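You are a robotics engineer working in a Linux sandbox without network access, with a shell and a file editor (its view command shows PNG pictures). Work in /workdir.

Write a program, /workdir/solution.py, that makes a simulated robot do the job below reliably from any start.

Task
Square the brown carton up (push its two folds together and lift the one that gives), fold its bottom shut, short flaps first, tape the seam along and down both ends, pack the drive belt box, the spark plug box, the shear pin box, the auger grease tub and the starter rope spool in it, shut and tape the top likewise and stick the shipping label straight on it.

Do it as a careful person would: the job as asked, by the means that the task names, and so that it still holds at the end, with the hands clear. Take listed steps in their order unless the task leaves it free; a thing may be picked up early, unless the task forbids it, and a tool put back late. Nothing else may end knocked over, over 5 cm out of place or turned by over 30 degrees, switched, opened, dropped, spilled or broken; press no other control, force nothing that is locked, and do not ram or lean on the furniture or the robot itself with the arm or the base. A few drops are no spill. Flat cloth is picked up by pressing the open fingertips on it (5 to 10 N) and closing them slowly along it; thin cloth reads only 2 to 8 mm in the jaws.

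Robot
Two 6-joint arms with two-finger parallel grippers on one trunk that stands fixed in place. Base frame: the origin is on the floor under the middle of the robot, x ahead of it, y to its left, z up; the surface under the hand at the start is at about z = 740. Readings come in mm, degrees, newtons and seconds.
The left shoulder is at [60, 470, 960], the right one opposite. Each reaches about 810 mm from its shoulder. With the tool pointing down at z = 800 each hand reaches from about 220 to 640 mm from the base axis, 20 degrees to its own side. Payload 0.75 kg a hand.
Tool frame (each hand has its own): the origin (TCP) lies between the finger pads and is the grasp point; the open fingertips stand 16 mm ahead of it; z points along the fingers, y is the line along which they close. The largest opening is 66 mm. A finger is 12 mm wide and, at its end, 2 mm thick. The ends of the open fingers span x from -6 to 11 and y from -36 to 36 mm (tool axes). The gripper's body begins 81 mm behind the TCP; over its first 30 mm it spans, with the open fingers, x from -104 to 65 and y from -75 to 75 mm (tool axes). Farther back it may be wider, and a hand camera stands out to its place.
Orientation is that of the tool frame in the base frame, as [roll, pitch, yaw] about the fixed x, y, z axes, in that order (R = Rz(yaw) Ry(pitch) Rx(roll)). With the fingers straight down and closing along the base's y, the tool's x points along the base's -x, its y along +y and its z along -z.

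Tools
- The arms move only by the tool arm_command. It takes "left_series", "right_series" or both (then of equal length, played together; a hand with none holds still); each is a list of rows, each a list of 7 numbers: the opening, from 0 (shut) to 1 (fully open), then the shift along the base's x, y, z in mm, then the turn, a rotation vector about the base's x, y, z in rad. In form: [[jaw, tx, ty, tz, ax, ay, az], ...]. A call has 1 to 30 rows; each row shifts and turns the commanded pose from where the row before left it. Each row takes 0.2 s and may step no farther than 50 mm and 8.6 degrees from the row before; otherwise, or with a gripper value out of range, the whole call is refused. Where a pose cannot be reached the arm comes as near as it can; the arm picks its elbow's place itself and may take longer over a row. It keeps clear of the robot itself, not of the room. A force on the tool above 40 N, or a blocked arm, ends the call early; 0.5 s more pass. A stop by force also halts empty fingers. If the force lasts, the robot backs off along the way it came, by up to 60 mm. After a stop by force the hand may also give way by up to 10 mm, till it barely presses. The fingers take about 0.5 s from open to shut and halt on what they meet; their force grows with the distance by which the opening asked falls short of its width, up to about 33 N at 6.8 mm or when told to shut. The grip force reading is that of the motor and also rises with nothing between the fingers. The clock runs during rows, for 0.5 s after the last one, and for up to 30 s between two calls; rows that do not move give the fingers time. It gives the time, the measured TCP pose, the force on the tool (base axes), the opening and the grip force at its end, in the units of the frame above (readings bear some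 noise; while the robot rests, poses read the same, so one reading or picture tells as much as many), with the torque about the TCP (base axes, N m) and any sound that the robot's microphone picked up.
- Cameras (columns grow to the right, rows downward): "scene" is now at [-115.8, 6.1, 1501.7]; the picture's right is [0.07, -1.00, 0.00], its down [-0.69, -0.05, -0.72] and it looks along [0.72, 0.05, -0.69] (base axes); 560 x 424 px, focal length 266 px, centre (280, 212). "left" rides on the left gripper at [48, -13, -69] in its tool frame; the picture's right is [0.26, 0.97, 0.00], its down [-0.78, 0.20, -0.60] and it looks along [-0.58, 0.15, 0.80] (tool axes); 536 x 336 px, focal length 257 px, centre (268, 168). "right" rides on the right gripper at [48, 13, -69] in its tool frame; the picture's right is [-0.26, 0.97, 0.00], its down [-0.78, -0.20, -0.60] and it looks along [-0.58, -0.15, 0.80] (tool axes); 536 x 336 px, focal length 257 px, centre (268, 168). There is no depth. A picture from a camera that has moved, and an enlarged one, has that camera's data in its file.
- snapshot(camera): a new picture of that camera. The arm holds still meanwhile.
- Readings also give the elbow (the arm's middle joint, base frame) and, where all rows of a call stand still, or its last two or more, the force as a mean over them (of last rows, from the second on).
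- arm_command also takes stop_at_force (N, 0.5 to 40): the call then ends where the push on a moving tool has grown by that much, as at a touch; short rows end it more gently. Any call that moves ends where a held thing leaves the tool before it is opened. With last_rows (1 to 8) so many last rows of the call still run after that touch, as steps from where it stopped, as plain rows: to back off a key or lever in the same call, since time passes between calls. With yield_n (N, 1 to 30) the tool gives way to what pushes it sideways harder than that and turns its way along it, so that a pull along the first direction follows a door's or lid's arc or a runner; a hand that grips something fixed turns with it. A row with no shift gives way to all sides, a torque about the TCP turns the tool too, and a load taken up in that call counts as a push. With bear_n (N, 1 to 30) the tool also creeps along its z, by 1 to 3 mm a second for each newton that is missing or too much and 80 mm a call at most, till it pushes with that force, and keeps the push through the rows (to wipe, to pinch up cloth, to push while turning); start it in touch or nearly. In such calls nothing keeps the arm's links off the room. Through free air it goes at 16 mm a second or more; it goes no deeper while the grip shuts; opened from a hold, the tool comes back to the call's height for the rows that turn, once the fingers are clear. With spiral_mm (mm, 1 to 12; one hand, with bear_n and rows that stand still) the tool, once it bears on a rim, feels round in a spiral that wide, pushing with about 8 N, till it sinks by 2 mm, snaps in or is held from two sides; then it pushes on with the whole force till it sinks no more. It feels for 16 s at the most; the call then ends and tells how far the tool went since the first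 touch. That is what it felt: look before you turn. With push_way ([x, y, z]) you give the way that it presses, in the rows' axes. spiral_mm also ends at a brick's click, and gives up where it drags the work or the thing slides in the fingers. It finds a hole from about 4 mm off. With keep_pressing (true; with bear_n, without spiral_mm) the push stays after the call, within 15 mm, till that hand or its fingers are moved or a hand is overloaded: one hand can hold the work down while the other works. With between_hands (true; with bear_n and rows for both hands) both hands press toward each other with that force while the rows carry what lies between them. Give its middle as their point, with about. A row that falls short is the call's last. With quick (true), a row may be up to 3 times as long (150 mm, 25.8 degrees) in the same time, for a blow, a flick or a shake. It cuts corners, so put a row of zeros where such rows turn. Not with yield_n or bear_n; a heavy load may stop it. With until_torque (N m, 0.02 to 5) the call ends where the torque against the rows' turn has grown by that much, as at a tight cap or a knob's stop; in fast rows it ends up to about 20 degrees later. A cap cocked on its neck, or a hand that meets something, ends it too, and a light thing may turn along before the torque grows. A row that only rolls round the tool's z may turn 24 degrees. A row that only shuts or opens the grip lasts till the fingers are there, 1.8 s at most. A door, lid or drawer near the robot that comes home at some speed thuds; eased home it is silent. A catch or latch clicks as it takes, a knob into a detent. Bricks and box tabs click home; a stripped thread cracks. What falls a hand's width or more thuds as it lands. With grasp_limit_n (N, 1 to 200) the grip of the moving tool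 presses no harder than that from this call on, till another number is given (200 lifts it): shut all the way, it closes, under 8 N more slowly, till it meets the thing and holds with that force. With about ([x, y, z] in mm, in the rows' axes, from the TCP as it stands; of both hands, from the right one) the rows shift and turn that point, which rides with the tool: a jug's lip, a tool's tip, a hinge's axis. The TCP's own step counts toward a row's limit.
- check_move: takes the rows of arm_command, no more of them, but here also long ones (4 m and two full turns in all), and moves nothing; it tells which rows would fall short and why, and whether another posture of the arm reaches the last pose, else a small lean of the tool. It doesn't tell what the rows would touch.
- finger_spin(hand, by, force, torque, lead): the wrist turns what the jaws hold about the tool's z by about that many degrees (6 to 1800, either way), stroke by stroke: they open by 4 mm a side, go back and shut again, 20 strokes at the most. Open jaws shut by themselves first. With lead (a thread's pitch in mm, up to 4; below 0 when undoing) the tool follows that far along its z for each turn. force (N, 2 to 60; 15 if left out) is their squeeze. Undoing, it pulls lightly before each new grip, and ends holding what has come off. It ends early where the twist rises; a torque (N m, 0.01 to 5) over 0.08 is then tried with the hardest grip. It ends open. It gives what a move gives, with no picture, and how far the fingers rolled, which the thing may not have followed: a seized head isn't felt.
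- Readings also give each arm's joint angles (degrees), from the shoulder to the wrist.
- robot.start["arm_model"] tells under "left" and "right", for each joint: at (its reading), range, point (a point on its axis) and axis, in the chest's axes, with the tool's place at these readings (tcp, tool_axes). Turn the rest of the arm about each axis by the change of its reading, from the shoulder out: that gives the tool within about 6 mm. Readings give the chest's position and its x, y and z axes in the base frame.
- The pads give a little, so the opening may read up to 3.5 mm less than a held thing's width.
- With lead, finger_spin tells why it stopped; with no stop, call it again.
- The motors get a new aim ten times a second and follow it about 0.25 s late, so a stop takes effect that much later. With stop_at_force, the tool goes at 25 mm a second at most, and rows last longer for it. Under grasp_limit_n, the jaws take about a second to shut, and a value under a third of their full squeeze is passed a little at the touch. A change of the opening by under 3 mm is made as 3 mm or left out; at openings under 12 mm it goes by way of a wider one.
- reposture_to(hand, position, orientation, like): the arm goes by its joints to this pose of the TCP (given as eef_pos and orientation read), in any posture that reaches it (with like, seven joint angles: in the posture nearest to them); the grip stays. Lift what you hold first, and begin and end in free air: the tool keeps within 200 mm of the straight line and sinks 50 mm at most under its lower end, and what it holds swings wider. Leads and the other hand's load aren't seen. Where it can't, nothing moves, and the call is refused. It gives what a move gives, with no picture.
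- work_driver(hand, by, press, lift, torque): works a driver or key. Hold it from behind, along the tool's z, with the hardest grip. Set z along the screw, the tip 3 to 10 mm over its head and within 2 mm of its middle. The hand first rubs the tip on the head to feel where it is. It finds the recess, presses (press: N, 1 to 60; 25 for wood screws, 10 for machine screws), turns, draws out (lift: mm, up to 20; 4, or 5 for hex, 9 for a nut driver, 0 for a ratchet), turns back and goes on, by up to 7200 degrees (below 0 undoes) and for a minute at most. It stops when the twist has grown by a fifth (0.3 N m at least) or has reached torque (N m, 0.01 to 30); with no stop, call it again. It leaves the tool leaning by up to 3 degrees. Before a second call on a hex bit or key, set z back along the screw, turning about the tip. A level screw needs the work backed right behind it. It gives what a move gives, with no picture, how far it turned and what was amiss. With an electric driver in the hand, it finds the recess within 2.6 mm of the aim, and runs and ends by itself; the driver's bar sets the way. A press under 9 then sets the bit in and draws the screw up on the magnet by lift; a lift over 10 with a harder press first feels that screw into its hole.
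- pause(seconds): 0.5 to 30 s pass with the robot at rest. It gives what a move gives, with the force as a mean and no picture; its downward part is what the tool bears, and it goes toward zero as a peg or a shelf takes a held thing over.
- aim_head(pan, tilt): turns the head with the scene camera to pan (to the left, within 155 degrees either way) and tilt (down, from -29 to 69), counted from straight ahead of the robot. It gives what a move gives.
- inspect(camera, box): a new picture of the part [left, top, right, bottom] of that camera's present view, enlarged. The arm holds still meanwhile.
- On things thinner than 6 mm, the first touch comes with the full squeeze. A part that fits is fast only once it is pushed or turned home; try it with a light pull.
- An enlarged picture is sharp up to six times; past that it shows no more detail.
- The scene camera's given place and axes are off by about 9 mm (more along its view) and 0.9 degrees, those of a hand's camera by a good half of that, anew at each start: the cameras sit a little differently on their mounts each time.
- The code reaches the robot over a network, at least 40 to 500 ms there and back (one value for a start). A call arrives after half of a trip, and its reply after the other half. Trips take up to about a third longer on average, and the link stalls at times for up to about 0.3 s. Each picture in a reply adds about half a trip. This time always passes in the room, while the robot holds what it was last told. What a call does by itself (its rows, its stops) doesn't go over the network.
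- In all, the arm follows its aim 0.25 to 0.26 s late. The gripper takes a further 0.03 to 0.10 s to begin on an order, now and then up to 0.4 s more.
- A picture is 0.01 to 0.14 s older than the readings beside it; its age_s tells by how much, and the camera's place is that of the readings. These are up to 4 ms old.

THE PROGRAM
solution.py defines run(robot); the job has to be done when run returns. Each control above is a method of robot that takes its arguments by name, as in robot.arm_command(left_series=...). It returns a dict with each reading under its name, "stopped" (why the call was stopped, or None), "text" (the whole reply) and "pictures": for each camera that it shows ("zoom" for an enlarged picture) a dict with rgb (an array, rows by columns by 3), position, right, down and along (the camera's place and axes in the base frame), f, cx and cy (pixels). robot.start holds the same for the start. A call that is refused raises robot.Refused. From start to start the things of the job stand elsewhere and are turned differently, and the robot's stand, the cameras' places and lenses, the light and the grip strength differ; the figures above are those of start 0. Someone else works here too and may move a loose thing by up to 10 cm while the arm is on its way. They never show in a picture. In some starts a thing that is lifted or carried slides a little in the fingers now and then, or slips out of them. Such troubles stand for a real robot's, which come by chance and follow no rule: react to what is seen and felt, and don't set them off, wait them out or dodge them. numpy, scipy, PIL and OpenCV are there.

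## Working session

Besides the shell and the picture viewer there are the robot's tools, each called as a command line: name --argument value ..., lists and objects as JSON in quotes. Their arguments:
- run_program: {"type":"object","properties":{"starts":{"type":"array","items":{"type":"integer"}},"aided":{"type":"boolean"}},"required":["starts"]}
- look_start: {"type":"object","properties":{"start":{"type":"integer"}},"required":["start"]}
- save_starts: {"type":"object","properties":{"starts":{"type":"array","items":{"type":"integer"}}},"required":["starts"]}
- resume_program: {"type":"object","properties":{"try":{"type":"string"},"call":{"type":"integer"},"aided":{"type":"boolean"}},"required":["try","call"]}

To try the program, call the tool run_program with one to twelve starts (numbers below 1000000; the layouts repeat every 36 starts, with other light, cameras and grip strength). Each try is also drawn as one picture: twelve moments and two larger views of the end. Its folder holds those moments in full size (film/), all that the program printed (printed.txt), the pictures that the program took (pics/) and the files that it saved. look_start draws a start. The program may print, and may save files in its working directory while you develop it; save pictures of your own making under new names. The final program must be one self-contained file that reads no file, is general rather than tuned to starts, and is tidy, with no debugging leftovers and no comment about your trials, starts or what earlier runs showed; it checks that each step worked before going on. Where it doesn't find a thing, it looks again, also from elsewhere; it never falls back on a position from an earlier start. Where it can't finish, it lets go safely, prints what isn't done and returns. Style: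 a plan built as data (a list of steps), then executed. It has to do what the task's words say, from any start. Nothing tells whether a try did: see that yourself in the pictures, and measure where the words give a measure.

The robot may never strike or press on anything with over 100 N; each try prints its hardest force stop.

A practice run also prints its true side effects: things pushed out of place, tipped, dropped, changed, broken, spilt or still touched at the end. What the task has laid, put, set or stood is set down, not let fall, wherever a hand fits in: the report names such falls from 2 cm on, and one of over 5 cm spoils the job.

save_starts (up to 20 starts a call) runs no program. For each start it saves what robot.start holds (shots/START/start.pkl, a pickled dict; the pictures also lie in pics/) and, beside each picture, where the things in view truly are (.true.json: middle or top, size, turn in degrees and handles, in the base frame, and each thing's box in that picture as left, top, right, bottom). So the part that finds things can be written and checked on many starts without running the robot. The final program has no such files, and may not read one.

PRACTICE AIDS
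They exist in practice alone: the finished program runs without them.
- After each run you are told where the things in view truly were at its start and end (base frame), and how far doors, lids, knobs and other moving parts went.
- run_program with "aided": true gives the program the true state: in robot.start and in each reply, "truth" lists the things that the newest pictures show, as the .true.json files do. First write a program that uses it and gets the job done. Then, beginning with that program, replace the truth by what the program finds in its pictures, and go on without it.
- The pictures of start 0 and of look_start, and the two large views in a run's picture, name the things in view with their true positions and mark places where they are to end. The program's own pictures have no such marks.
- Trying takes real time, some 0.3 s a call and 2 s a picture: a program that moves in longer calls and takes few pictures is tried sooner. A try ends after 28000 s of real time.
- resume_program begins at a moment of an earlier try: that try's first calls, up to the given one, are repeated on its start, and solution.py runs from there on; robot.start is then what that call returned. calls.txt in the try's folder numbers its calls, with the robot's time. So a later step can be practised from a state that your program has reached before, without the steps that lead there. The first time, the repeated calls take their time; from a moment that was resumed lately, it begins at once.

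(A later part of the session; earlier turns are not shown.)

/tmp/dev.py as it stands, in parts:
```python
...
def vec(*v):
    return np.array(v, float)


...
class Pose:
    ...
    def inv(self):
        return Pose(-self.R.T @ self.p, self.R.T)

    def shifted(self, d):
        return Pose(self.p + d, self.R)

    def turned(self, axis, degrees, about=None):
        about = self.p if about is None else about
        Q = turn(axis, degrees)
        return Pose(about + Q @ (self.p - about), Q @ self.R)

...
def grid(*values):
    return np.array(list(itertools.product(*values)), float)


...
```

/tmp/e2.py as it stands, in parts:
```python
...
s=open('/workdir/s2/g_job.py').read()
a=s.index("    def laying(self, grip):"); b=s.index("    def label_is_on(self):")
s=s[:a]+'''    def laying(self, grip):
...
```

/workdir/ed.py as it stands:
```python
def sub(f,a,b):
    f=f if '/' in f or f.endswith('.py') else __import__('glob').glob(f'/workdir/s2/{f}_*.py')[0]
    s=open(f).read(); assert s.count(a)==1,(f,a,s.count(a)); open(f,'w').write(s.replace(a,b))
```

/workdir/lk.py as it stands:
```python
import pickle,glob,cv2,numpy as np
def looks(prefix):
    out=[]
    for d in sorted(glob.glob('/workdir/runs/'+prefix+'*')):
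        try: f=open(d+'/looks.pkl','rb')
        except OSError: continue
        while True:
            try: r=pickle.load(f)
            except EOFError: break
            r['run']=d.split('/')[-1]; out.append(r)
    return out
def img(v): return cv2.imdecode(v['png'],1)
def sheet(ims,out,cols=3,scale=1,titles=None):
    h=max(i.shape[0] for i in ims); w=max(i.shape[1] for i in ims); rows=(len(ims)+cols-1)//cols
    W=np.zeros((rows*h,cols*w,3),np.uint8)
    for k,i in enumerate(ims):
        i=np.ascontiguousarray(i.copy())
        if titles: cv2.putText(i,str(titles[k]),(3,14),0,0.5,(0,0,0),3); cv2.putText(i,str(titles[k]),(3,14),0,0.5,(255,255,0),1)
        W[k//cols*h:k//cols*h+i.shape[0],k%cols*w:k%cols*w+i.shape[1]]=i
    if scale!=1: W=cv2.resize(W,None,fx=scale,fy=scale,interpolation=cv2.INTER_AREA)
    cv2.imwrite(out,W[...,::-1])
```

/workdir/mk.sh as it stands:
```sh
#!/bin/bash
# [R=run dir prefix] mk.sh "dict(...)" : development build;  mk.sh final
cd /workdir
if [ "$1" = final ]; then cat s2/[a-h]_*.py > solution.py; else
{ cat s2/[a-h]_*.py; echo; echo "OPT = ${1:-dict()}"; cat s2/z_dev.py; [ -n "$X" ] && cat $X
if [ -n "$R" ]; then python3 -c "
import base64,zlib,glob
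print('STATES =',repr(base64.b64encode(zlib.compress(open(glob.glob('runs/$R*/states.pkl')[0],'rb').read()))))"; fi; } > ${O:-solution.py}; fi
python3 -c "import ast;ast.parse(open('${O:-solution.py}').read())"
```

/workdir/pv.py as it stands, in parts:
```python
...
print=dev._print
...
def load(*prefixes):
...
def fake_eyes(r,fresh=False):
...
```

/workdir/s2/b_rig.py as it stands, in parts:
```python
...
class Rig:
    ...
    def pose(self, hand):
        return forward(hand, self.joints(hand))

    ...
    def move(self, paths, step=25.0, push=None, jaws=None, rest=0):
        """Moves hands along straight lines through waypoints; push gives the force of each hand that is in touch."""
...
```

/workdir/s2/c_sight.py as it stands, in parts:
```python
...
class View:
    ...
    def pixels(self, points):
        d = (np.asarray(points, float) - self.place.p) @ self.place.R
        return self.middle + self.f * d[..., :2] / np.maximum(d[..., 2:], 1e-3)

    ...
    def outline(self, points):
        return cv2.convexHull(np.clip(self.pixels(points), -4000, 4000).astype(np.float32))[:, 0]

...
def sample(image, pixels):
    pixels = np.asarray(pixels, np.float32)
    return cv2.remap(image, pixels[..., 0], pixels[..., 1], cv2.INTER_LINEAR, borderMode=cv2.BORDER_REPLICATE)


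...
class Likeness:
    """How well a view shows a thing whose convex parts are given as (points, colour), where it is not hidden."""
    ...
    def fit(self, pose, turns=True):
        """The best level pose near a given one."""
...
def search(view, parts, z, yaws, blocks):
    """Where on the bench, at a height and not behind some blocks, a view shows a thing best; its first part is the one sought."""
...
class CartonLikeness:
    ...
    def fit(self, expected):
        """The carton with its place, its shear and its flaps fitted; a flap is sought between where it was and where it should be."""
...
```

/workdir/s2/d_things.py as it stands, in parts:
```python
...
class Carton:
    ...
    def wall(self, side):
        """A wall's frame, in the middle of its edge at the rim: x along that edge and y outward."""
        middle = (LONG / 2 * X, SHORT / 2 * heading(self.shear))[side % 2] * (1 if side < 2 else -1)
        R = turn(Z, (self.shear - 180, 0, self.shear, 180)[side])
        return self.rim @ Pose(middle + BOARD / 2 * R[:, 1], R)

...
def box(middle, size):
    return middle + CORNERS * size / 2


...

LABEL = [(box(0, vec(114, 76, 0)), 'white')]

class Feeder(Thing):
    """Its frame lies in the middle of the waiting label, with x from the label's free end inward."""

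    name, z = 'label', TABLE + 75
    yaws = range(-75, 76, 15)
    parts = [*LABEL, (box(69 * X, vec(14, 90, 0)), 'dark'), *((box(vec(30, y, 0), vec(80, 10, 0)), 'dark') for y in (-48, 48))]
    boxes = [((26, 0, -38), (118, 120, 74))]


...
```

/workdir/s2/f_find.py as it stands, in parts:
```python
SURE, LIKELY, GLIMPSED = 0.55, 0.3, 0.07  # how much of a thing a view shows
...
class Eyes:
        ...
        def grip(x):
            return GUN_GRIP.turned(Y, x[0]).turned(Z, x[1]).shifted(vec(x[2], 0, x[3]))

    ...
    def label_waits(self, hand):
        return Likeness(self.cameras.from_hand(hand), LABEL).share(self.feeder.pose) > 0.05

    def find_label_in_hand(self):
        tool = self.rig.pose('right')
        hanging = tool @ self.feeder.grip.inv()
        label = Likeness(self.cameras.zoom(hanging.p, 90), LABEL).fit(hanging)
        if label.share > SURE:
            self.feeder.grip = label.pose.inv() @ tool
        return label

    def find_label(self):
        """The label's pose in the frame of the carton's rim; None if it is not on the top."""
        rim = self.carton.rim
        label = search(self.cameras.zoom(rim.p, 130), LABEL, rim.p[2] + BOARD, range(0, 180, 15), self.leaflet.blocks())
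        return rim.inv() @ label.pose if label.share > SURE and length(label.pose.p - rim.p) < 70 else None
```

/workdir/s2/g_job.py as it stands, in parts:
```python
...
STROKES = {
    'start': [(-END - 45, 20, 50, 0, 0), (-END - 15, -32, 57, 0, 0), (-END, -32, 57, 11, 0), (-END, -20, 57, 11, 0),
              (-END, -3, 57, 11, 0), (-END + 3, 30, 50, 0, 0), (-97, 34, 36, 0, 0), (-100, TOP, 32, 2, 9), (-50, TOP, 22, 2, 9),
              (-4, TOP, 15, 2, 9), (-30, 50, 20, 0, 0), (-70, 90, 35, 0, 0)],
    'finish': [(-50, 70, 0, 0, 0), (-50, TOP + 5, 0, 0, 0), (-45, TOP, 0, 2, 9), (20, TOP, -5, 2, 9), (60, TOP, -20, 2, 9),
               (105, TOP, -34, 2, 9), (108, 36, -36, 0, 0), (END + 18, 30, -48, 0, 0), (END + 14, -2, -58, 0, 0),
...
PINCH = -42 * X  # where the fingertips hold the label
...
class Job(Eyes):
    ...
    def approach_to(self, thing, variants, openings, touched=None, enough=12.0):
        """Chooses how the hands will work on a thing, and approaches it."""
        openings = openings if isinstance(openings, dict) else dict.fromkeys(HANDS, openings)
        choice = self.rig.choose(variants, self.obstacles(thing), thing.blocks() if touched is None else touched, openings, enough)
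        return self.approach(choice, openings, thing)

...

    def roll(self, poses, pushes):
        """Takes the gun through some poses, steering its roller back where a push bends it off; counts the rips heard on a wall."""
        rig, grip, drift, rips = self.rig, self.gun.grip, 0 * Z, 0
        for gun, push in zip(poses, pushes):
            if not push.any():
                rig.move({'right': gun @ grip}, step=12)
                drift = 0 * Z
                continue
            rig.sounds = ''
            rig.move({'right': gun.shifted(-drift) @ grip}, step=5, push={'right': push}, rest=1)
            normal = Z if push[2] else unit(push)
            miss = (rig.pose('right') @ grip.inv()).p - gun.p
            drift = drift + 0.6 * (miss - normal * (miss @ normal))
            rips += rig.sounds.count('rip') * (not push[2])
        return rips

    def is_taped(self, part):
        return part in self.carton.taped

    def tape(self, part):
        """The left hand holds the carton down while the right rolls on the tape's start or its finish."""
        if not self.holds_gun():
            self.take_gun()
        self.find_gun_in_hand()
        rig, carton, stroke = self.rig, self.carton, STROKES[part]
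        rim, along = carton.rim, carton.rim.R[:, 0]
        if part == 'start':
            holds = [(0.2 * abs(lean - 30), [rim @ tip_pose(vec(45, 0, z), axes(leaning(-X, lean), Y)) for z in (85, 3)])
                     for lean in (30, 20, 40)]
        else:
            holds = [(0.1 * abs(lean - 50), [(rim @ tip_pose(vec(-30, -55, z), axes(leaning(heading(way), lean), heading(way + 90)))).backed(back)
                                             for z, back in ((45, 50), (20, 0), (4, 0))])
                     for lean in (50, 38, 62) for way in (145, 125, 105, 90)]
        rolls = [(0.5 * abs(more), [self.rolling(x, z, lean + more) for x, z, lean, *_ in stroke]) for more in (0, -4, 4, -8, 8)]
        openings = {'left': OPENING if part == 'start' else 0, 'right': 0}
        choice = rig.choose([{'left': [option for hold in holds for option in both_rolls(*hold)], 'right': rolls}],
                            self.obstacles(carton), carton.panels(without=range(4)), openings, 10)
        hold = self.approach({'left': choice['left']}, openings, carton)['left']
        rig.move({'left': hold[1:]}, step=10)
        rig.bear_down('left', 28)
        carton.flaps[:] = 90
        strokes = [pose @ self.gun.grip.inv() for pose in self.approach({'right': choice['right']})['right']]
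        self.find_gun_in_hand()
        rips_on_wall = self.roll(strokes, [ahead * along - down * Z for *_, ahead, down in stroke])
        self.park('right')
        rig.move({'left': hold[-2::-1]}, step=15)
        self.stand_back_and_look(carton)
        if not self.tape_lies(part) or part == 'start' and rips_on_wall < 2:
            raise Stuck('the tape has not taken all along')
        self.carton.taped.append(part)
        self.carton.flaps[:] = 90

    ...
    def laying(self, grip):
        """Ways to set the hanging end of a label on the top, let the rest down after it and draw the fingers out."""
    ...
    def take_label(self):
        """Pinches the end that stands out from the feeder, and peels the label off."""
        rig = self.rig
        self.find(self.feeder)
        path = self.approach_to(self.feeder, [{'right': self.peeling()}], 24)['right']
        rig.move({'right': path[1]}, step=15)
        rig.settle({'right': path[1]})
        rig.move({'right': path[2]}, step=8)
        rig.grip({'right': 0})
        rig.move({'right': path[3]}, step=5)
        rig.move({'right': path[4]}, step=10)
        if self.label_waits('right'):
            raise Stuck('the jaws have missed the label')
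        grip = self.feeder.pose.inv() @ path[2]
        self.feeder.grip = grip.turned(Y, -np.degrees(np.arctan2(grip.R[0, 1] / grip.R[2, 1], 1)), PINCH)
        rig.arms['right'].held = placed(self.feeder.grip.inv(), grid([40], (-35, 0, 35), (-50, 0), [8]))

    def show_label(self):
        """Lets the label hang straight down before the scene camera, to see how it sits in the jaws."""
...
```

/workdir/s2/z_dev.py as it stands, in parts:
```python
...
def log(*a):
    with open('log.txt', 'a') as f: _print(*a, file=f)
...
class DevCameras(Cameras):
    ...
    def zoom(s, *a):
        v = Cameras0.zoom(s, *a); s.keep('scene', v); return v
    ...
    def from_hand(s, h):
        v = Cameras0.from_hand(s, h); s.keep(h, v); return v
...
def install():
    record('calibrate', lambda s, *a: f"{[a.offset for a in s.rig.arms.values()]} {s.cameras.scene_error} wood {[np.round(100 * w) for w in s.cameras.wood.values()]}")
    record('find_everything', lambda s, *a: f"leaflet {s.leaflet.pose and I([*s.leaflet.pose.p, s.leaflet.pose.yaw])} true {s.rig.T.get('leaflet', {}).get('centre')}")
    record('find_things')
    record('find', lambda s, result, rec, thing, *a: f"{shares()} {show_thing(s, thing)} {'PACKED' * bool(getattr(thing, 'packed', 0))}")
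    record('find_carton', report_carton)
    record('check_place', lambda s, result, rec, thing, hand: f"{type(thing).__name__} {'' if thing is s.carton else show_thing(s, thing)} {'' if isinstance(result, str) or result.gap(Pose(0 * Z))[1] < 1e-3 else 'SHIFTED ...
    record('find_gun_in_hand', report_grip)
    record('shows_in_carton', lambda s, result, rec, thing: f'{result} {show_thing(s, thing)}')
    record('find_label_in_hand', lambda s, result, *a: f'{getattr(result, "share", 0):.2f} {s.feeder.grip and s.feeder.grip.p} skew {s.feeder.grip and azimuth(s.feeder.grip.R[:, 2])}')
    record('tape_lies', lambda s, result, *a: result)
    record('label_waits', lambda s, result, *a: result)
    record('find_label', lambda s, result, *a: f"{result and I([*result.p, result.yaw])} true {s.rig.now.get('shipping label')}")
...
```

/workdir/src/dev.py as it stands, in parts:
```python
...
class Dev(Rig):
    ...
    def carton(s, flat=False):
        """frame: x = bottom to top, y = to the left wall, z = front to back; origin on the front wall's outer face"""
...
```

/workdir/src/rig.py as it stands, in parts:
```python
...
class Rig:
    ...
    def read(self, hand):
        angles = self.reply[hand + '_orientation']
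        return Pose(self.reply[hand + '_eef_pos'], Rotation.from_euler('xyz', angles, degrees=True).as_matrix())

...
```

```bash
cd /workdir && X=x_label.py OPT="dict(until='make room for the carton')" python3 mock2.py 17 9 3 30 2>&1 | tail -30; X=x_label.py ./mk.sh "dict(until='make room for the carton')"
```

```text
-- 17
k 3 grip [-57.7   3.3  -0. ] skew -12.0 closing [ 0.  0. -1.] ('-23 58 125', -82.0, 0, 'z az -6.4 x az -92.0')
seen [-57.7   3.3  -0. ] skew -12.0 ('69 351 150', -82.0, 0, 'z az 60.9 x az 60.9')
-1 -12.000000000000002
laid 0 -30 3 180 rim 132.0 {'name': 'shipping label', 'centre': [653.0, -327.0, 815.0], 'size': [76.0, 114.0, 0.0], 'yaw': -82.0, 'tilt': 0, 'foot_top_z': [814.0, 816.0]}
   sim 87 real 1
-- 9
k 0 grip [-56.6  -6.5   0. ] skew 24.0 closing [ 0.  0. -1.] ('38 83 102', -113.0, 0, 'z az 2.4 x az -90.3')
seen [-56.6  -6.5   0. ] skew 24.0 ('166 208 70', -113.0, 0, 'z az -118.2 x az 61.8')
-1 24.000000000000004
laid 0 -30 3 180 rim 106.0 {'name': 'shipping label', 'centre': [584.0, -224.0, 815.0], 'size': [76.0, 114.0, 0.0], 'yaw': -113.0, 'tilt': 0, 'foot_top_z': [814.0, 816.0]}
   sim 90 real 1
-- 3
k 1 grip [-57.7   3.3  -0. ] skew -12.0 closing [-0.  0. -1.] ('-21 71 117', -80.0, 0, 'z az -3.4 x az -90.7')
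seen [-57.7   3.3  -0. ] skew -12.0 ('-12 169 133', -80.0, 0, 'z az 58.8 x az 58.8')
-1 -12.0
laid 0 -30 3 180 rim 137.28607127539487 {'name': 'shipping label', 'centre': [451.0, -316.0, 815.0], 'size': [76.0, 114.0, 0.0], 'yaw': -80.0, 'tilt': 0, 'foot_top_z': [814.0, 816.0]}
   sim 88 real 1
-- 30
k 1 grip [-57.7   3.3   0. ] skew -12.0 closing [-0.  0. -1.] ('-21 71 117', -90.0, 0, 'z az -13.4 x az -100.7')
seen [-57.7   3.3   0. ] skew -12.0 ('16 340 139', -90.0, 0, 'z az 59.8 x az 59.8')
-1 -12.000000000000002
laid 0 -30 3 180 rim 126.99999999999996 {'name': 'shipping label', 'centre': [615.0, -375.0, 815.0], 'size': [76.0, 114.0, 0.0], 'yaw': -90.0, 'tilt': 0, 'foot_top_z': [814.0, 816.0]}
   sim 88 real 1
```

run_program --starts '[53,45,3,30]' --aided true

```text
start 53: the program ran to its end; ended at 117 s after 67 calls; force stops 0; side effects: none; picture: runs/086_start53/film.png
truly, at the start (base frame, mm): brown carton middle [366.0, -19.0, 742.0], turned -83.0 degrees; drive belt box middle [622.0, 79.0, 753.0], turned -84.0 degrees; brown carton inside top [322.0, -25.0, 818.0], turned -83.0 degrees; spark plug box middle [289.0, 264.0, 752.0], turned -65.0 degrees; shear pin box middle [369.0, 203.0, 754.0], turned -173.0 degrees; auger grease tub middle [590.0, 252.0, 758.0], turned 149.0 degrees; starter rope spool middle [393.0, 343.0, 755.0], turned -142.0 degrees; shipping label middle [653.0, -327.0, 815.0], turned -82.0 degrees; brown carton back wall middle [386.0, -167.0, 751.0], turned to 178.0 degrees (shut 90.0, open 0.0); brown carton left wall middle [362.0, 16.0, 748.0], turned to 2.0 degrees (shut 90.0, open 0.0); brown carton back bottom flap middle [298.0, -179.0, 751.0], turned to 0.0 degrees (shut 90.0, open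 0.0); brown carton front bottom flap middle [278.0, -30.0, 742.0], turned to 0.0 degrees (shut 90.0, open 0.0); brown carton left bottom flap middle [278.0, 5.0, 748.0], turned to 0.0 degrees (shut 90.0, open 0.0); brown carton back top flap middle [474.0, -156.0, 751.0], turned to 0.0 degrees (shut 90.0, open 0.0); brown carton front top flap middle [454.0, -7.0, 742.0], turned to 0.0 degrees (shut 90.0, open 0.0); brown carton left top flap middle [446.0, 27.0, 748.0], turned to 0.0 degrees (shut 90.0, open 0.0)
truly, at the end (base frame, mm): brown carton middle [387.0, -42.0, 742.0], turned -81.0 degrees; drive belt box middle [622.0, 79.0, 753.0], turned -84.0 degrees; brown carton inside top [343.0, -49.0, 818.0], turned -81.0 degrees; spark plug box middle [289.0, 264.0, 752.0], turned -65.0 degrees; shear pin box middle [369.0, 203.0, 754.0], turned -173.0 degrees; auger grease tub middle [590.0, 252.0, 758.0], turned 149.0 degrees; starter rope spool middle [393.0, 343.0, 755.0], turned -142.0 degrees; shipping label middle [381.0, -99.0, 753.0], turned 43.0 degrees; red tape gun middle [438.0, -367.0, 769.0], turned 4.0 degrees; brown carton right wall middle [415.0, -225.0, 744.0], turned to 2.0 degrees (shut 90.0, open 0.0); brown carton back bottom flap middle [322.0, -204.0, 751.0], turned to 0.0 degrees (shut 90.0, open 0.0); brown carton back wall middle [410.0, -190.0, 751.0], turned to 178.0 degrees (shut 90.0, open 0.0); brown carton back top flap middle [498.0, -177.0, 751.0], turned to 0.0 degrees (shut 90.0, open 0.0); label feeder middle [679.0, -323.0, 777.0], turned -82.0 degrees
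truly, parts that move: brown carton back wall turns from 90 (shut) to 0 (open) degrees: 178 at the start, 178 to 178 on the way, 178 at the end; brown carton left wall turns from 90 (shut) to 0 (open) degrees: 2 at the start, 2 to 2 on the way, 2 at the end; brown carton back bottom flap turns from 90 (shut) to 0 (open) degrees: 0 at the start, 0 to 0 on the way, 0 at the end; brown carton front bottom flap turns from 90 (shut) to 0 (open) degrees: 0 at the start, 0 to 0 on the way, -0 at the end; brown carton left bottom flap turns from 90 (shut) to 0 (open) degrees: 0 at the start, 0 to 0.1 on the way, 0.1 at the end; brown carton back top flap turns from 90 (shut) to 0 (open) degrees: 0 at the start, 0 to 0 on the way, 0 at the end; brown carton front top flap turns from 90 (shut) to 0 (open) degrees: 0 at the start, 0 to 0.2 on the way, 0.2 at the end; brown carton left top flap turns from 90 (shut) to 0 (open) degrees: 0 at the start, 0 to 0 on the way, 0 at the end
k 2 grip [-56.6   6.5   0. ] skew -24.0 closing [ 0.  0. -1.] ('-17 8 57', -81.0, 47, 'z az -20.2 x az -101.8')
seen [-58.5   5.5   0. ] skew -25.5 ('-20 4 54', 60.0, 90, 'z az 60.5 x az 60.3')
0.5826432042191256 -34.50000000000001
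laid -35 -31 3 1 rim 132.25000000000006 {'name': 'shipping label', 'centre': [381.0, -99.0, 753.0], 'size': [76.0, 114.0, 0.0], 'yaw': 43.0, 'tilt': 0, 'foot_top_z': [752.0, 753.0]}

start 45: the program ran to its end; ended at 111 s after 64 calls; force stops 0; side effects: none; picture: runs/086_start45/film.png
truly, at the start (base frame, mm): brown carton middle [362.0, 107.0, 742.0], turned -109.0 degrees; drive belt box middle [449.0, 456.0, 753.0], turned 131.0 degrees; brown carton inside top [320.0, 122.0, 818.0], turned -109.0 degrees; spark plug box middle [406.0, 284.0, 752.0], turned -138.0 degrees; shear pin box middle [547.0, 233.0, 754.0], turned 103.0 degrees; auger grease tub middle [247.0, 317.0, 758.0], turned 63.0 degrees; starter rope spool middle [513.0, 335.0, 755.0], turned 124.0 degrees; shipping label middle [584.0, -224.0, 815.0], turned -113.0 degrees; brown carton back wall middle [313.0, -35.0, 751.0], turned to 178.0 degrees (shut 90.0, open 0.0); brown carton back bottom flap middle [229.0, -5.0, 751.0], turned to 0.0 degrees (shut 90.0, open 0.0); brown carton back top flap middle [396.0, -64.0, 751.0], turned to 0.0 degrees (shut 90.0, open 0.0); brown carton front bottom flap middle [278.0, 136.0, 742.0], turned to 0.0 degrees (shut 90.0, open 0.0); brown carton left wall middle [374.0, 140.0, 748.0], turned to 2.0 degrees (shut 90.0, open 0.0); brown carton left bottom flap middle [293.0, 168.0, 748.0], turned to 0.0 degrees (shut 90.0, open 0.0); brown carton front top flap middle [446.0, 78.0, 742.0], turned to 0.0 degrees (shut 90.0, open 0.0); brown carton left top flap middle [454.0, 112.0, 748.0], turned to 0.0 degrees (shut 90.0, open 0.0)
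truly, at the end (base frame, mm): drive belt box middle [449.0, 456.0, 753.0], turned 131.0 degrees; brown carton inside top [322.0, 98.0, 818.0], turned -108.0 degrees; spark plug box middle [406.0, 284.0, 752.0], turned -138.0 degrees; shear pin box middle [547.0, 233.0, 754.0], turned 103.0 degrees; auger grease tub middle [247.0, 317.0, 758.0], turned 63.0 degrees; starter rope spool middle [513.0, 335.0, 755.0], turned 124.0 degrees; shipping label middle [332.0, 17.0, 754.0], turned 17.0 degrees; red tape gun middle [438.0, -394.0, 769.0], turned 6.0 degrees; label feeder middle [608.0, -234.0, 777.0], turned -113.0 degrees; brown carton left bottom flap middle [295.0, 143.0, 748.0], turned to 0.0 degrees (shut 90.0, open 0.0); brown carton left wall middle [375.0, 117.0, 748.0], turned to 2.0 degrees (shut 90.0, open 0.0)
truly, parts that move: brown carton back wall turns from 90 (shut) to 0 (open) degrees: 178 at the start, 178 to 178 on the way, 178 at the end; brown carton back bottom flap turns from 90 (shut) to 0 (open) degrees: 0 at the start, 0 to 0 on the way, 0 at the end; brown carton back top flap turns from 90 (shut) to 0 (open) degrees: 0 at the start, 0 to 0 on the way, 0 at the end; brown carton front bottom flap turns from 90 (shut) to 0 (open) degrees: 0 at the start, 0 to 0 on the way, 0 at the end; brown carton left wall turns from 90 (shut) to 0 (open) degrees: 2 at the start, 2 to 2 on the way, 2 at the end; brown carton left bottom flap turns from 90 (shut) to 0 (open) degrees: 0 at the start, 0 to 0 on the way, 0 at the end; brown carton front top flap turns from 90 (shut) to 0 (open) degrees: 0 at the start, 0 to 0 on the way, 0 at the end; brown carton left top flap turns from 90 (shut) to 0 (open) degrees: 0 at the start, 0 to 0 on the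 way, 0 at the end
k 1 grip [-57.7   3.3  -0. ] skew -12.0 closing [-0.  0. -1.] ('-16 9 57', -113.0, 40, 'z az -36.8 x az -124.2')
seen [-58.1   1.3  -0. ] skew -12.5 ('-9 2 57', 60.0, 90, 'z az 59.1 x az 59.7')
0.656494967359486 -16.5
laid -27 -27 3 2 rim 105.25 {'name': 'shipping label', 'centre': [332.0, 17.0, 754.0], 'size': [76.0, 114.0, 0.0], 'yaw': 17.0, 'tilt': 0, 'foot_top_z': [753.0, 755.0]}

start 3: the program ran to its end; ended at 116 s after 66 calls; force stops 0; side effects: none; picture: runs/086_start3/film.png
truly, at the start (base frame, mm): drive belt box middle [306.0, 386.0, 753.0], turned 144.0 degrees; brown carton inside top [338.0, 1.0, 818.0], turned -78.0 degrees; spark plug box middle [317.0, 224.0, 752.0], turned -9.0 degrees; shear pin box middle [594.0, 245.0, 754.0], turned 140.0 degrees; auger grease tub middle [424.0, 194.0, 758.0], turned -105.0 degrees; starter rope spool middle [443.0, 292.0, 755.0], turned -46.0 degrees; shipping label middle [451.0, -316.0, 815.0], turned -80.0 degrees; brown carton front bottom flap middle [295.0, -9.0, 742.0], turned to 0.0 degrees (shut 90.0, open 0.0); brown carton left wall middle [374.0, 45.0, 748.0], turned to 2.0 degrees (shut 90.0, open 0.0); brown carton left bottom flap middle [291.0, 26.0, 748.0], turned to 0.0 degrees (shut 90.0, open 0.0); brown carton back wall middle [414.0, -136.0, 751.0], turned to 178.0 degrees (shut 90.0, open 0.0); brown carton back bottom flap middle [327.0, -155.0, 751.0], turned to 0.0 degrees (shut 90.0, open 0.0); brown carton front top flap middle [469.0, 29.0, 742.0], turned to 0.0 degrees (shut 90.0, open 0.0); brown carton left top flap middle [457.0, 63.0, 748.0], turned to 0.0 degrees (shut 90.0, open 0.0); brown carton back top flap middle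 [501.0, -117.0, 751.0], turned to 0.0 degrees (shut 90.0, open 0.0); label feeder middle [477.0, -311.0, 777.0], turned -80.0 degrees
truly, at the end (base frame, mm): brown carton middle [406.0, 1.0, 742.0], turned -80.0 degrees; drive belt box middle [306.0, 386.0, 753.0], turned 144.0 degrees; brown carton inside top [362.0, -6.0, 818.0], turned -80.0 degrees; spark plug box middle [317.0, 224.0, 752.0], turned -9.0 degrees; shear pin box middle [594.0, 245.0, 754.0], turned 140.0 degrees; auger grease tub middle [424.0, 194.0, 758.0], turned -105.0 degrees; starter rope spool middle [443.0, 292.0, 755.0], turned -46.0 degrees; shipping label middle [400.0, -48.0, 753.0], turned 44.0 degrees; red tape gun middle [378.0, -494.0, 769.0], turned -6.0 degrees; label feeder middle [477.0, -315.0, 777.0], turned -79.0 degrees; brown carton right bottom flap middle [352.0, -195.0, 744.0], turned to 0.0 degrees (shut 90.0, open 0.0); brown carton back bottom flap middle [343.0, -161.0, 751.0], turned to 0.0 degrees (shut 90.0, open 0.0); brown carton back wall middle [430.0, -146.0, 751.0], turned to 178.0 degrees (shut 90.0, open 0.0)
truly, parts that move: brown carton front bottom flap turns from 90 (shut) to 0 (open) degrees: 0 at the start, 0 to 0 on the way, 0 at the end; brown carton left wall turns from 90 (shut) to 0 (open) degrees: 2 at the start, 2 to 2 on the way, 2 at the end; brown carton left bottom flap turns from 90 (shut) to 0 (open) degrees: 0 at the start, 0 to 0 on the way, 0 at the end; brown carton back wall turns from 90 (shut) to 0 (open) degrees: 178 at the start, 178 to 178 on the way, 178 at the end; brown carton back bottom flap turns from 90 (shut) to 0 (open) degrees: 0 at the start, 0 to 0 on the way, 0 at the end; brown carton front top flap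 turns from 90 (shut) to 0 (open) degrees: 0 at the start, 0 to 0.1 on the way, 0.1 at the end; brown carton left top flap turns from 90 (shut) to 0 (open) degrees: 0 at the start, 0 to 0 on the way, 0 at the end; brown carton back top flap turns from 90 (shut) to 0 (open) degrees: 0 at the start, 0 to 0 on the way, 0 at the end
k 1 grip [-57.7   3.3  -0. ] skew -12.0 closing [ 0.  0. -1.] ('-5 10 56', -80.0, 40, 'z az -3.4 x az -90.6')
seen [-56.6   2.3  -0. ] skew -13.0 ('-12 2 56', 61.0, 90, 'z az 61.8 x az 61.5')
0.3606723716662509 -13.0
laid -21 -40 3 -3 rim 137.75 {'name': 'shipping label', 'centre': [400.0, -48.0, 753.0], 'size': [76.0, 114.0, 0.0], 'yaw': 44.0, 'tilt': 1, 'foot_top_z': [751.0, 754.0]}

start 30: the program ran to its end; ended at 126 s after 65 calls; force stops 0; side effects: none; picture: runs/086_start30/film.png
truly, at the start (base frame, mm): brown carton middle [419.0, -112.0, 742.0], turned -88.0 degrees; drive belt box middle [323.0, 132.0, 753.0], turned 115.0 degrees; brown carton inside top [375.0, -114.0, 818.0], turned -88.0 degrees; spark plug box middle [312.0, 251.0, 752.0], turned 123.0 degrees; shear pin box middle [434.0, 341.0, 754.0], turned -98.0 degrees; auger grease tub middle [424.0, 122.0, 758.0], turned 52.0 degrees; starter rope spool middle [528.0, 214.0, 755.0], turned -25.0 degrees; shipping label middle [615.0, -375.0, 815.0], turned -90.0 degrees; brown carton left bottom flap middle [333.0, -80.0, 748.0], turned to 0.0 degrees (shut 90.0, open 0.0); brown carton front bottom flap middle [330.0, -116.0, 742.0], turned to 0.0 degrees (shut 90.0, open 0.0); brown carton left wall middle [418.0, -77.0, 748.0], turned to 2.0 degrees (shut 90.0, open 0.0); brown carton back bottom flap middle [336.0, -265.0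, 751.0], turned to 0.0 degrees (shut 90.0, open 0.0); brown carton left top flap middle [503.0, -74.0, 748.0], turned to 0.0 degrees (shut 90.0, open 0.0); brown carton back wall middle [425.0, -262.0, 751.0], turned to 178.0 degrees (shut 90.0, open 0.0); brown carton front top flap middle [508.0, -109.0, 742.0], turned to 0.0 degrees (shut 90.0, open 0.0); brown carton back top flap middle [514.0, -259.0, 751.0], turned to 0.0 degrees (shut 90.0, open 0.0)
truly, at the end (base frame, mm): brown carton middle [434.0, -137.0, 742.0], turned -87.0 degrees; drive belt box middle [323.0, 132.0, 753.0], turned 115.0 degrees; brown carton inside top [389.0, -140.0, 818.0], turned -87.0 degrees; spark plug box middle [312.0, 251.0, 752.0], turned 123.0 degrees; shear pin box middle [434.0, 341.0, 754.0], turned -98.0 degrees; auger grease tub middle [424.0, 122.0, 758.0], turned 52.0 degrees; starter rope spool middle [528.0, 214.0, 755.0], turned -25.0 degrees; shipping label middle [376.0, -235.0, 753.0], turned 38.0 degrees; red tape gun middle [474.0, -516.0, 769.0], turned 10.0 degrees; brown carton right bottom flap middle [359.0, -327.0, 744.0], turned to 0.1 degrees (shut 90.0, open 0.0); brown carton back bottom flap middle [353.0, -292.0, 751.0], turned to 0.1 degrees (shut 90.0, open 0.0); brown carton back wall middle [442.0, -287.0, 751.0], turned to 178.0 degrees (shut 90.0, open 0.0); brown carton back top flap middle [531.0, -282.0, 751.0], turned to 0.0 degrees (shut 90.0, open 0.0); label feeder middle [641.0, -375.0, 777.0], turned -90.0 degrees; brown carton front bottom flap middle [345.0, -142.0, 742.0], turned to 0.0 degrees (shut 90.0, open 0.0); brown carton left bottom flap middle [347.0, -107.0, 748.0], turned to 0.0 degrees (shut 90.0, open 0.0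)
truly, parts that move: brown carton left bottom flap turns from 90 (shut) to 0 (open) degrees: 0 at the start, 0 to 0 on the way, 0 at the end; brown carton front bottom flap turns from 90 (shut) to 0 (open) degrees: 0 at the start, 0 to 0 on the way, 0 at the end; brown carton left wall turns from 90 (shut) to 0 (open) degrees: 2 at the start, 2 to 2 on the way, 2 at the end; brown carton back bottom flap turns from 90 (shut) to 0 (open) degrees: 0 at the start, -1 to 0.1 on the way, 0.1 at the end; brown carton left top flap turns from 90 (shut) to 0 (open) degrees: 0 at the start, 0 to 0 on the way, 0 at the end; brown carton back wall turns from 90 (shut) to 0 (open) degrees: 178 at the start, 178 to 178 on the way, 178 at the end; brown carton front top flap turns from 90 (shut) to 0 (open) degrees: 0 at the start, 0 to 0 on the way, 0 at the end; brown carton back top flap turns from 90 (shut) to 0 (open) degrees: 0 at the start, 0 to 0 on the way, 0 at the end
k 3 grip [-57.7   3.3  -0. ] skew -12.0 closing [ 0.  0. -1.] ('-11 9 55', -90.0, 47, 'z az -15.2 x az -100.6')
seen [-57.7   3.3  -0. ] skew -12.0 ('-12 0 55', 61.0, 90, 'z az 60.0 x az 60.5')
0.0 -12.0
laid -34 33 3 2 rim 126.5 {'name': 'shipping label', 'centre': [376.0, -235.0, 753.0], 'size': [76.0, 114.0, 0.0], 'yaw': 38.0, 'tilt': 0, 'foot_top_z': [753.0, 753.0]}
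```

```bash
cd /workdir && cat > t6.py <<'E'
from pv import *
L=[r for r in load(*sys.argv[1].split(',')) if r['kind']=='find_label_in_hand']
ims=[];tit=[]
for r in L:
    e=fake_eyes(r); w=e.V[-1]; im=w.rgb.copy(); tool=e.rig.pose('right')
    h=tool@e.feeder.grip.inv(); s=Likeness(w,LABEL).fit(h)
    cv2.polylines(im,[np.int32(w.outline(s.pose@LABEL[0][0]))],True,(255,0,255),1)
    t=sample(w.tones,w.pixels(h@grid((-20,0,20,40),(-30,30),[0]))[None])[0]
    ims.append(im); tit.append(f"{r['run']} {s.share:.2f} {(h.inv()@s.pose).yaw:.1f}"); print(tit[-1],np.round(100*np.median(t,0)))
sheet(ims,'/tmp/a.png',4,0.75,tit)
E
python3 t6.py 086
```

```text
086_start3 0.62 1.0 [  8.  -8. -17.]
086_start3 0.36 4.0 [ -9.  -5. -13.]
086_start30 0.22 1.5 [ -4.  -9. -19.]
086_start30 0.00 0.0 [-19.  -7. -15.]
086_start45 0.71 0.5 [ 14.  -8. -19.]
086_start45 0.66 4.0 [  2.  -6. -16.]
086_start53 0.77 1.5 [ 17.  -9. -21.]
086_start53 0.58 9.0 [-10.  -7. -16.]
```

View /tmp/a.png

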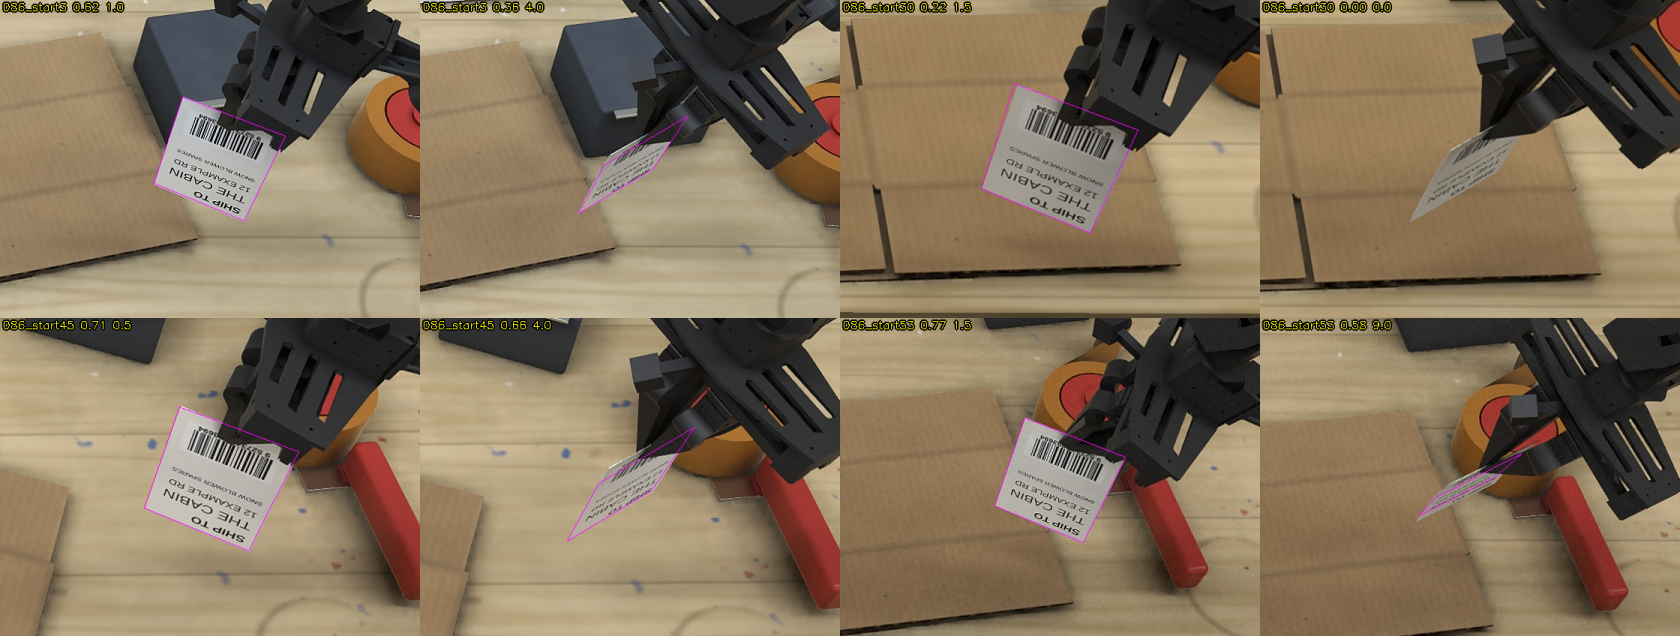

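```bash
cd /workdir && cat > /tmp/e3.py <<'E'
from ed import sub
sub('d', "LABEL = [(box(0, vec(114, 76, 0)), 'white')]", "LABEL = box(0, vec(114, 76, 0))")
sub('d', "parts = [*LABEL, (box(69", "parts = [(LABEL, 'white'), (box(69")
sub('f', "Likeness(self.cameras.from_hand(hand), LABEL)", "Likeness(self.cameras.from_hand(hand), [(LABEL, 'white')])")
sub('f', "search(self.cameras.zoom(rim.p, 130), LABEL, rim", "search(self.cameras.zoom(rim.p, 130), [(LABEL, 'white')], rim")
sub('f', """        tool = self.rig.pose('right')
        hanging = tool @ self.feeder.grip.inv()
        label = Likeness(self.cameras.zoom(hanging.p, 90), LABEL).fit(hanging)
        if label.share > SURE:
            self.feeder.grip = label.pose.inv() @ tool
        return label
""", """        \"\"\"Finds how the label, which hangs straight down, has turned and slid in the jaws.\"\"\"
        tool = self.rig.pose('right')
        hanging = tool @ self.feeder.grip.inv()
        label = Likeness(self.cameras.zoom(hanging.p, 90), [(LABEL, 'pale')]).fit(hanging)
        if label.share > SURE:
            self.feeder.grip = label.pose.inv() @ tool
""")
sub('g', "grip.turned(Y, -np.degrees(np.arctan2(grip.R[0, 1] / grip.R[2, 1], 1)), PINCH)", "grip.turned(Y, -np.degrees(np.arctan(grip.R[0, 1] / grip.R[2, 1])), PINCH)")
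sub('g', """        rig = self.rig
        path = self.approach_to(self.carton, [{'right': self.laying(self.feeder.grip)}], 0)['right']""", """        rig = self.rig
        self.show_label()
        path = self.approach_to(self.carton, [{'right': self.laying(self.feeder.grip)}], 0)['right']""")
sub('z', """f'{getattr(result, "share", 0):.2f} {s.feeder""", """f'{s.feeder""")
E
python3 /tmp/e3.py; sed -i "s/Likeness(w,LABEL)/Likeness(w,[(LABEL,'pale')])/; s/LABEL\[0\]\[0\]/LABEL/" t6.py; python3 t6.py 086; (python3 mock2.py $(seq 0 17) > /tmp/m1.txt 2>&1 &  python3 mock2.py $(seq 18 35) > /tmp/m2.txt 2>&1; wait); cat /tmp/m1.txt /tmp/m2.txt | tr '\n' ' ' | sed 's/-- /\n/g' | cut -c1-250
```

```text
086_start3 0.83 1.0 [  8.  -8. -17.]
086_start3 0.63 3.0 [ -9.  -5. -13.]
086_start30 0.78 0.5 [ -4.  -9. -19.]
086_start30 0.64 3.0 [-19.  -7. -15.]
086_start45 0.85 0.0 [ 14.  -8. -19.]
086_start45 0.78 4.0 [  2.  -6. -16.]
086_start53 0.86 1.0 [ 17.  -9. -21.]
086_start53 0.78 8.0 [-10.  -7. -16.]

0 Trouble as I tape the bottom from one end: the tape has not taken all along. NOT DONE tape the bottom from one end    sim 361 real 9 
1 Trouble as I tape the bottom from one end: the tape has not taken all along. NOT DONE tape the bottom from one end    sim 405 real 12 
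2 Trouble as I tape the bottom from one end: the tape has not taken all along. NOT DONE tape the bottom from one end    sim 377 real 12 
3 Trouble as I tape the bottom from one end: the tape has not taken all along. NOT DONE tape the bottom from one end    sim 377 real 12 
4 Trouble as I tape the bottom from one end: the tape has not taken all along. NOT DONE tape the bottom from one end    sim 395 real 11 
5 Trouble as I tape the bottom from one end: the tape has not taken all along. NOT DONE tape the bottom from one end    sim 404 real 8 
6 Trouble as I tape the bottom from one end: the tape has not taken all along. NOT DONE tape the bottom from one end    sim 360 real 8 
7 Trouble as I tape the bottom from one end: the tape has not taken all along. NOT DONE tape the bottom from one end    sim 415 real 9 
8 Trouble as I tape the bottom from one end: the tape has not taken all along. NOT DONE tape the bottom from one end    sim 410 real 9 
9 Trouble as I tape the bottom from one end: the tape has not taken all along. NOT DONE tape the bottom from one end    sim 376 real 9 
10 Trouble as I tape the bottom from one end: the tape has not taken all along. NOT DONE tape the bottom from one end    sim 359 real 8 
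11 Trouble as I tape the bottom from one end: the tape has not taken all along. NOT DONE tape the bottom from one end    sim 386 real 7 
12 Trouble as I tape the bottom from one end: the tape has not taken all along. NOT DONE tape the bottom from one end    sim 384 real 7 
13 Trouble as I tape the bottom from one end: the tape has not taken all along. NOT DONE tape the bottom from one end    sim 419 real 9 
14 Trouble as I tape the bottom from one end: the tape has not taken all along. NOT DONE tape the bottom from one end    sim 404 real 11 
15 Trouble as I tape the bottom from one end: the tape has not taken all along. NOT DONE tape the bottom from one end    sim 429 real 10 
16 Trouble as I tape the bottom from one end: the tape has not taken all along. NOT DONE tape the bottom from one end    sim 408 real 11 
17 Trouble as I tape the bottom from one end: the tape has not taken all along. NOT DONE tape the bottom from one end    sim 382 real 9 
18 Trouble as I tape the bottom from one end: the tape has not taken all along. NOT DONE tape the bottom from one end    sim 424 real 14 
19 Trouble as I tape the bottom from one end: the tape has not taken all along. NOT DONE tape the bottom from one end    sim 434 real 12 
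20 Trouble as I tape the bottom from one end: the tape has not taken all along. NOT DONE tape the bottom from one end    sim 401 real 14 
21 Trouble as I tape the bottom from one end: the tape has not taken all along. NOT DONE tape the bottom from one end    sim 378 real 12 
22 Trouble as I tape the bottom from one end: the tape has not taken all along. NOT DONE tape the bottom from one end    sim 366 real 8 
23 Trouble as I tape the bottom from one end: the tape has not taken all along. NOT DONE tape the bottom from one end    sim 394 real 7 
24 Trouble as I tape the bottom from one end: the tape has not taken all along. NOT DONE tape the bottom from one end    sim 364 real 7 
25 Trouble as I tape the bottom from one end: the tape has not taken all along. NOT DONE tape the bottom from one end    sim 356 real 8 
26 Trouble as I tape the bottom from one end: the tape has not taken all along. NOT DONE tape the bottom from one end    sim 399 real 8 
27 Trouble as I tape the bottom from one end: the tape has not taken all along. NOT DONE tape the bottom from one end    sim 426 real 10 
28 Trouble as I tape the bottom from one end: the tape has not taken all along. NOT DONE tape the bottom from one end    sim 362 real 7 
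29 Trouble as I tape the bottom from one end: the tape has not taken all along. NOT DONE tape the bottom from one end    sim 421 real 8 
30 Trouble as I tape the bottom from one end: the tape has not taken all along. NOT DONE tape the bottom from one end    sim 406 real 10 
31 Trouble as I tape the bottom from one end: the tape has not taken all along. NOT DONE tape the bottom from one end    sim 363 real 7 
32 Trouble as I tape the bottom from one end: the tape has not taken all along. NOT DONE tape the bottom from one end    sim 382 real 10 
33 Trouble as I tape the bottom from one end: the tape has not taken all along. NOT DONE tape the bottom from one end    sim 425 real 10 
34 Trouble as I tape the bottom from one end: the tape has not taken all along. NOT DONE tape the bottom from one end    sim 429 real 12 
35 Trouble as I tape the bottom from one end: the tape has not taken all along. NOT DONE tape the bottom from one end    sim 433 real 12 
```

```bash
cd /workdir && cat > /tmp/e4.py <<'E'
s=open('/workdir/s2/g_job.py').read()
a=s.index("    def roll(self, poses, pushes):"); b=s.index("    def is_taped(self, part):")
s=s[:a]+'''    def roll(self, poses, stroke):
        """Takes the gun through a stroke, steering its roller back where a push bends it off; counts the rips heard on a wall."""
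        rig, grip, along = self.rig, self.gun.grip, self.carton.rim.R[:, 0]
        drift, rips = 0 * Z, 0
        for gun, (*_, ahead, down) in zip(poses, stroke):
            if not ahead:
                rig.move({'right': gun @ grip}, step=12)
                drift = 0 * Z
                continue
            rig.sounds = ''
            rig.move({'right': gun.shifted(-drift) @ grip}, step=5, push={'right': ahead * along - down * Z}, rest=1)
            normal, miss = Z if down else along, (rig.pose('right') @ grip.inv()).p - gun.p
            drift = drift + 0.6 * (miss - normal * (miss @ normal))
            rips += 0 if down else rig.sounds.count('rip')
        return rips

'''+s[b:]
s=s.replace("self.roll(strokes, [ahead * along - down * Z for *_, ahead, down in stroke])","self.roll(strokes, stroke)")
s=s.replace("""        rig, carton, stroke = self.rig, self.carton, STROKES[part]
        rim, along = carton.rim, carton.rim.R[:, 0]
""","""        rig, carton, rim, stroke = self.rig, self.carton, self.carton.rim, STROKES[part]
""")
open('/workdir/s2/g_job.py','w').write(s)
E
python3 /tmp/e4.py; cat > mockall.sh <<'E'
#!/bin/bash
cd /workdir; (python3 mock2.py $(seq 0 17) > /tmp/m1.txt 2>&1 &  python3 mock2.py $(seq 18 35) > /tmp/m2.txt 2>&1; wait); cat /tmp/m1.txt /tmp/m2.txt | tr '\n' ' ' | sed 's/-- /\n/g' > /tmp/m.txt
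grep -v "^[0-9]* ALL DONE" /tmp/m.txt | cut -c1-250; echo; echo done: $(grep -c "ALL DONE" /tmp/m.txt) label slides: $(grep -l "reach to label it" /tmp/mock/*/log.txt | xargs -I{} sh -c "grep -A1 'reach to label it' {} | tail -1" | grep -vc '^==')
E
chmod +x mockall.sh; time ./mockall.sh
```

```text
done: 36 label slides: 2
real	6m5.497s
user	11m30.480s
sys	0m1.421s
```

```bash
cd /workdir && ./mk.sh "dict()" && rm -rf s2_bak_087 && cp -r s2 s2_bak_087
```

```text
(no output)
```

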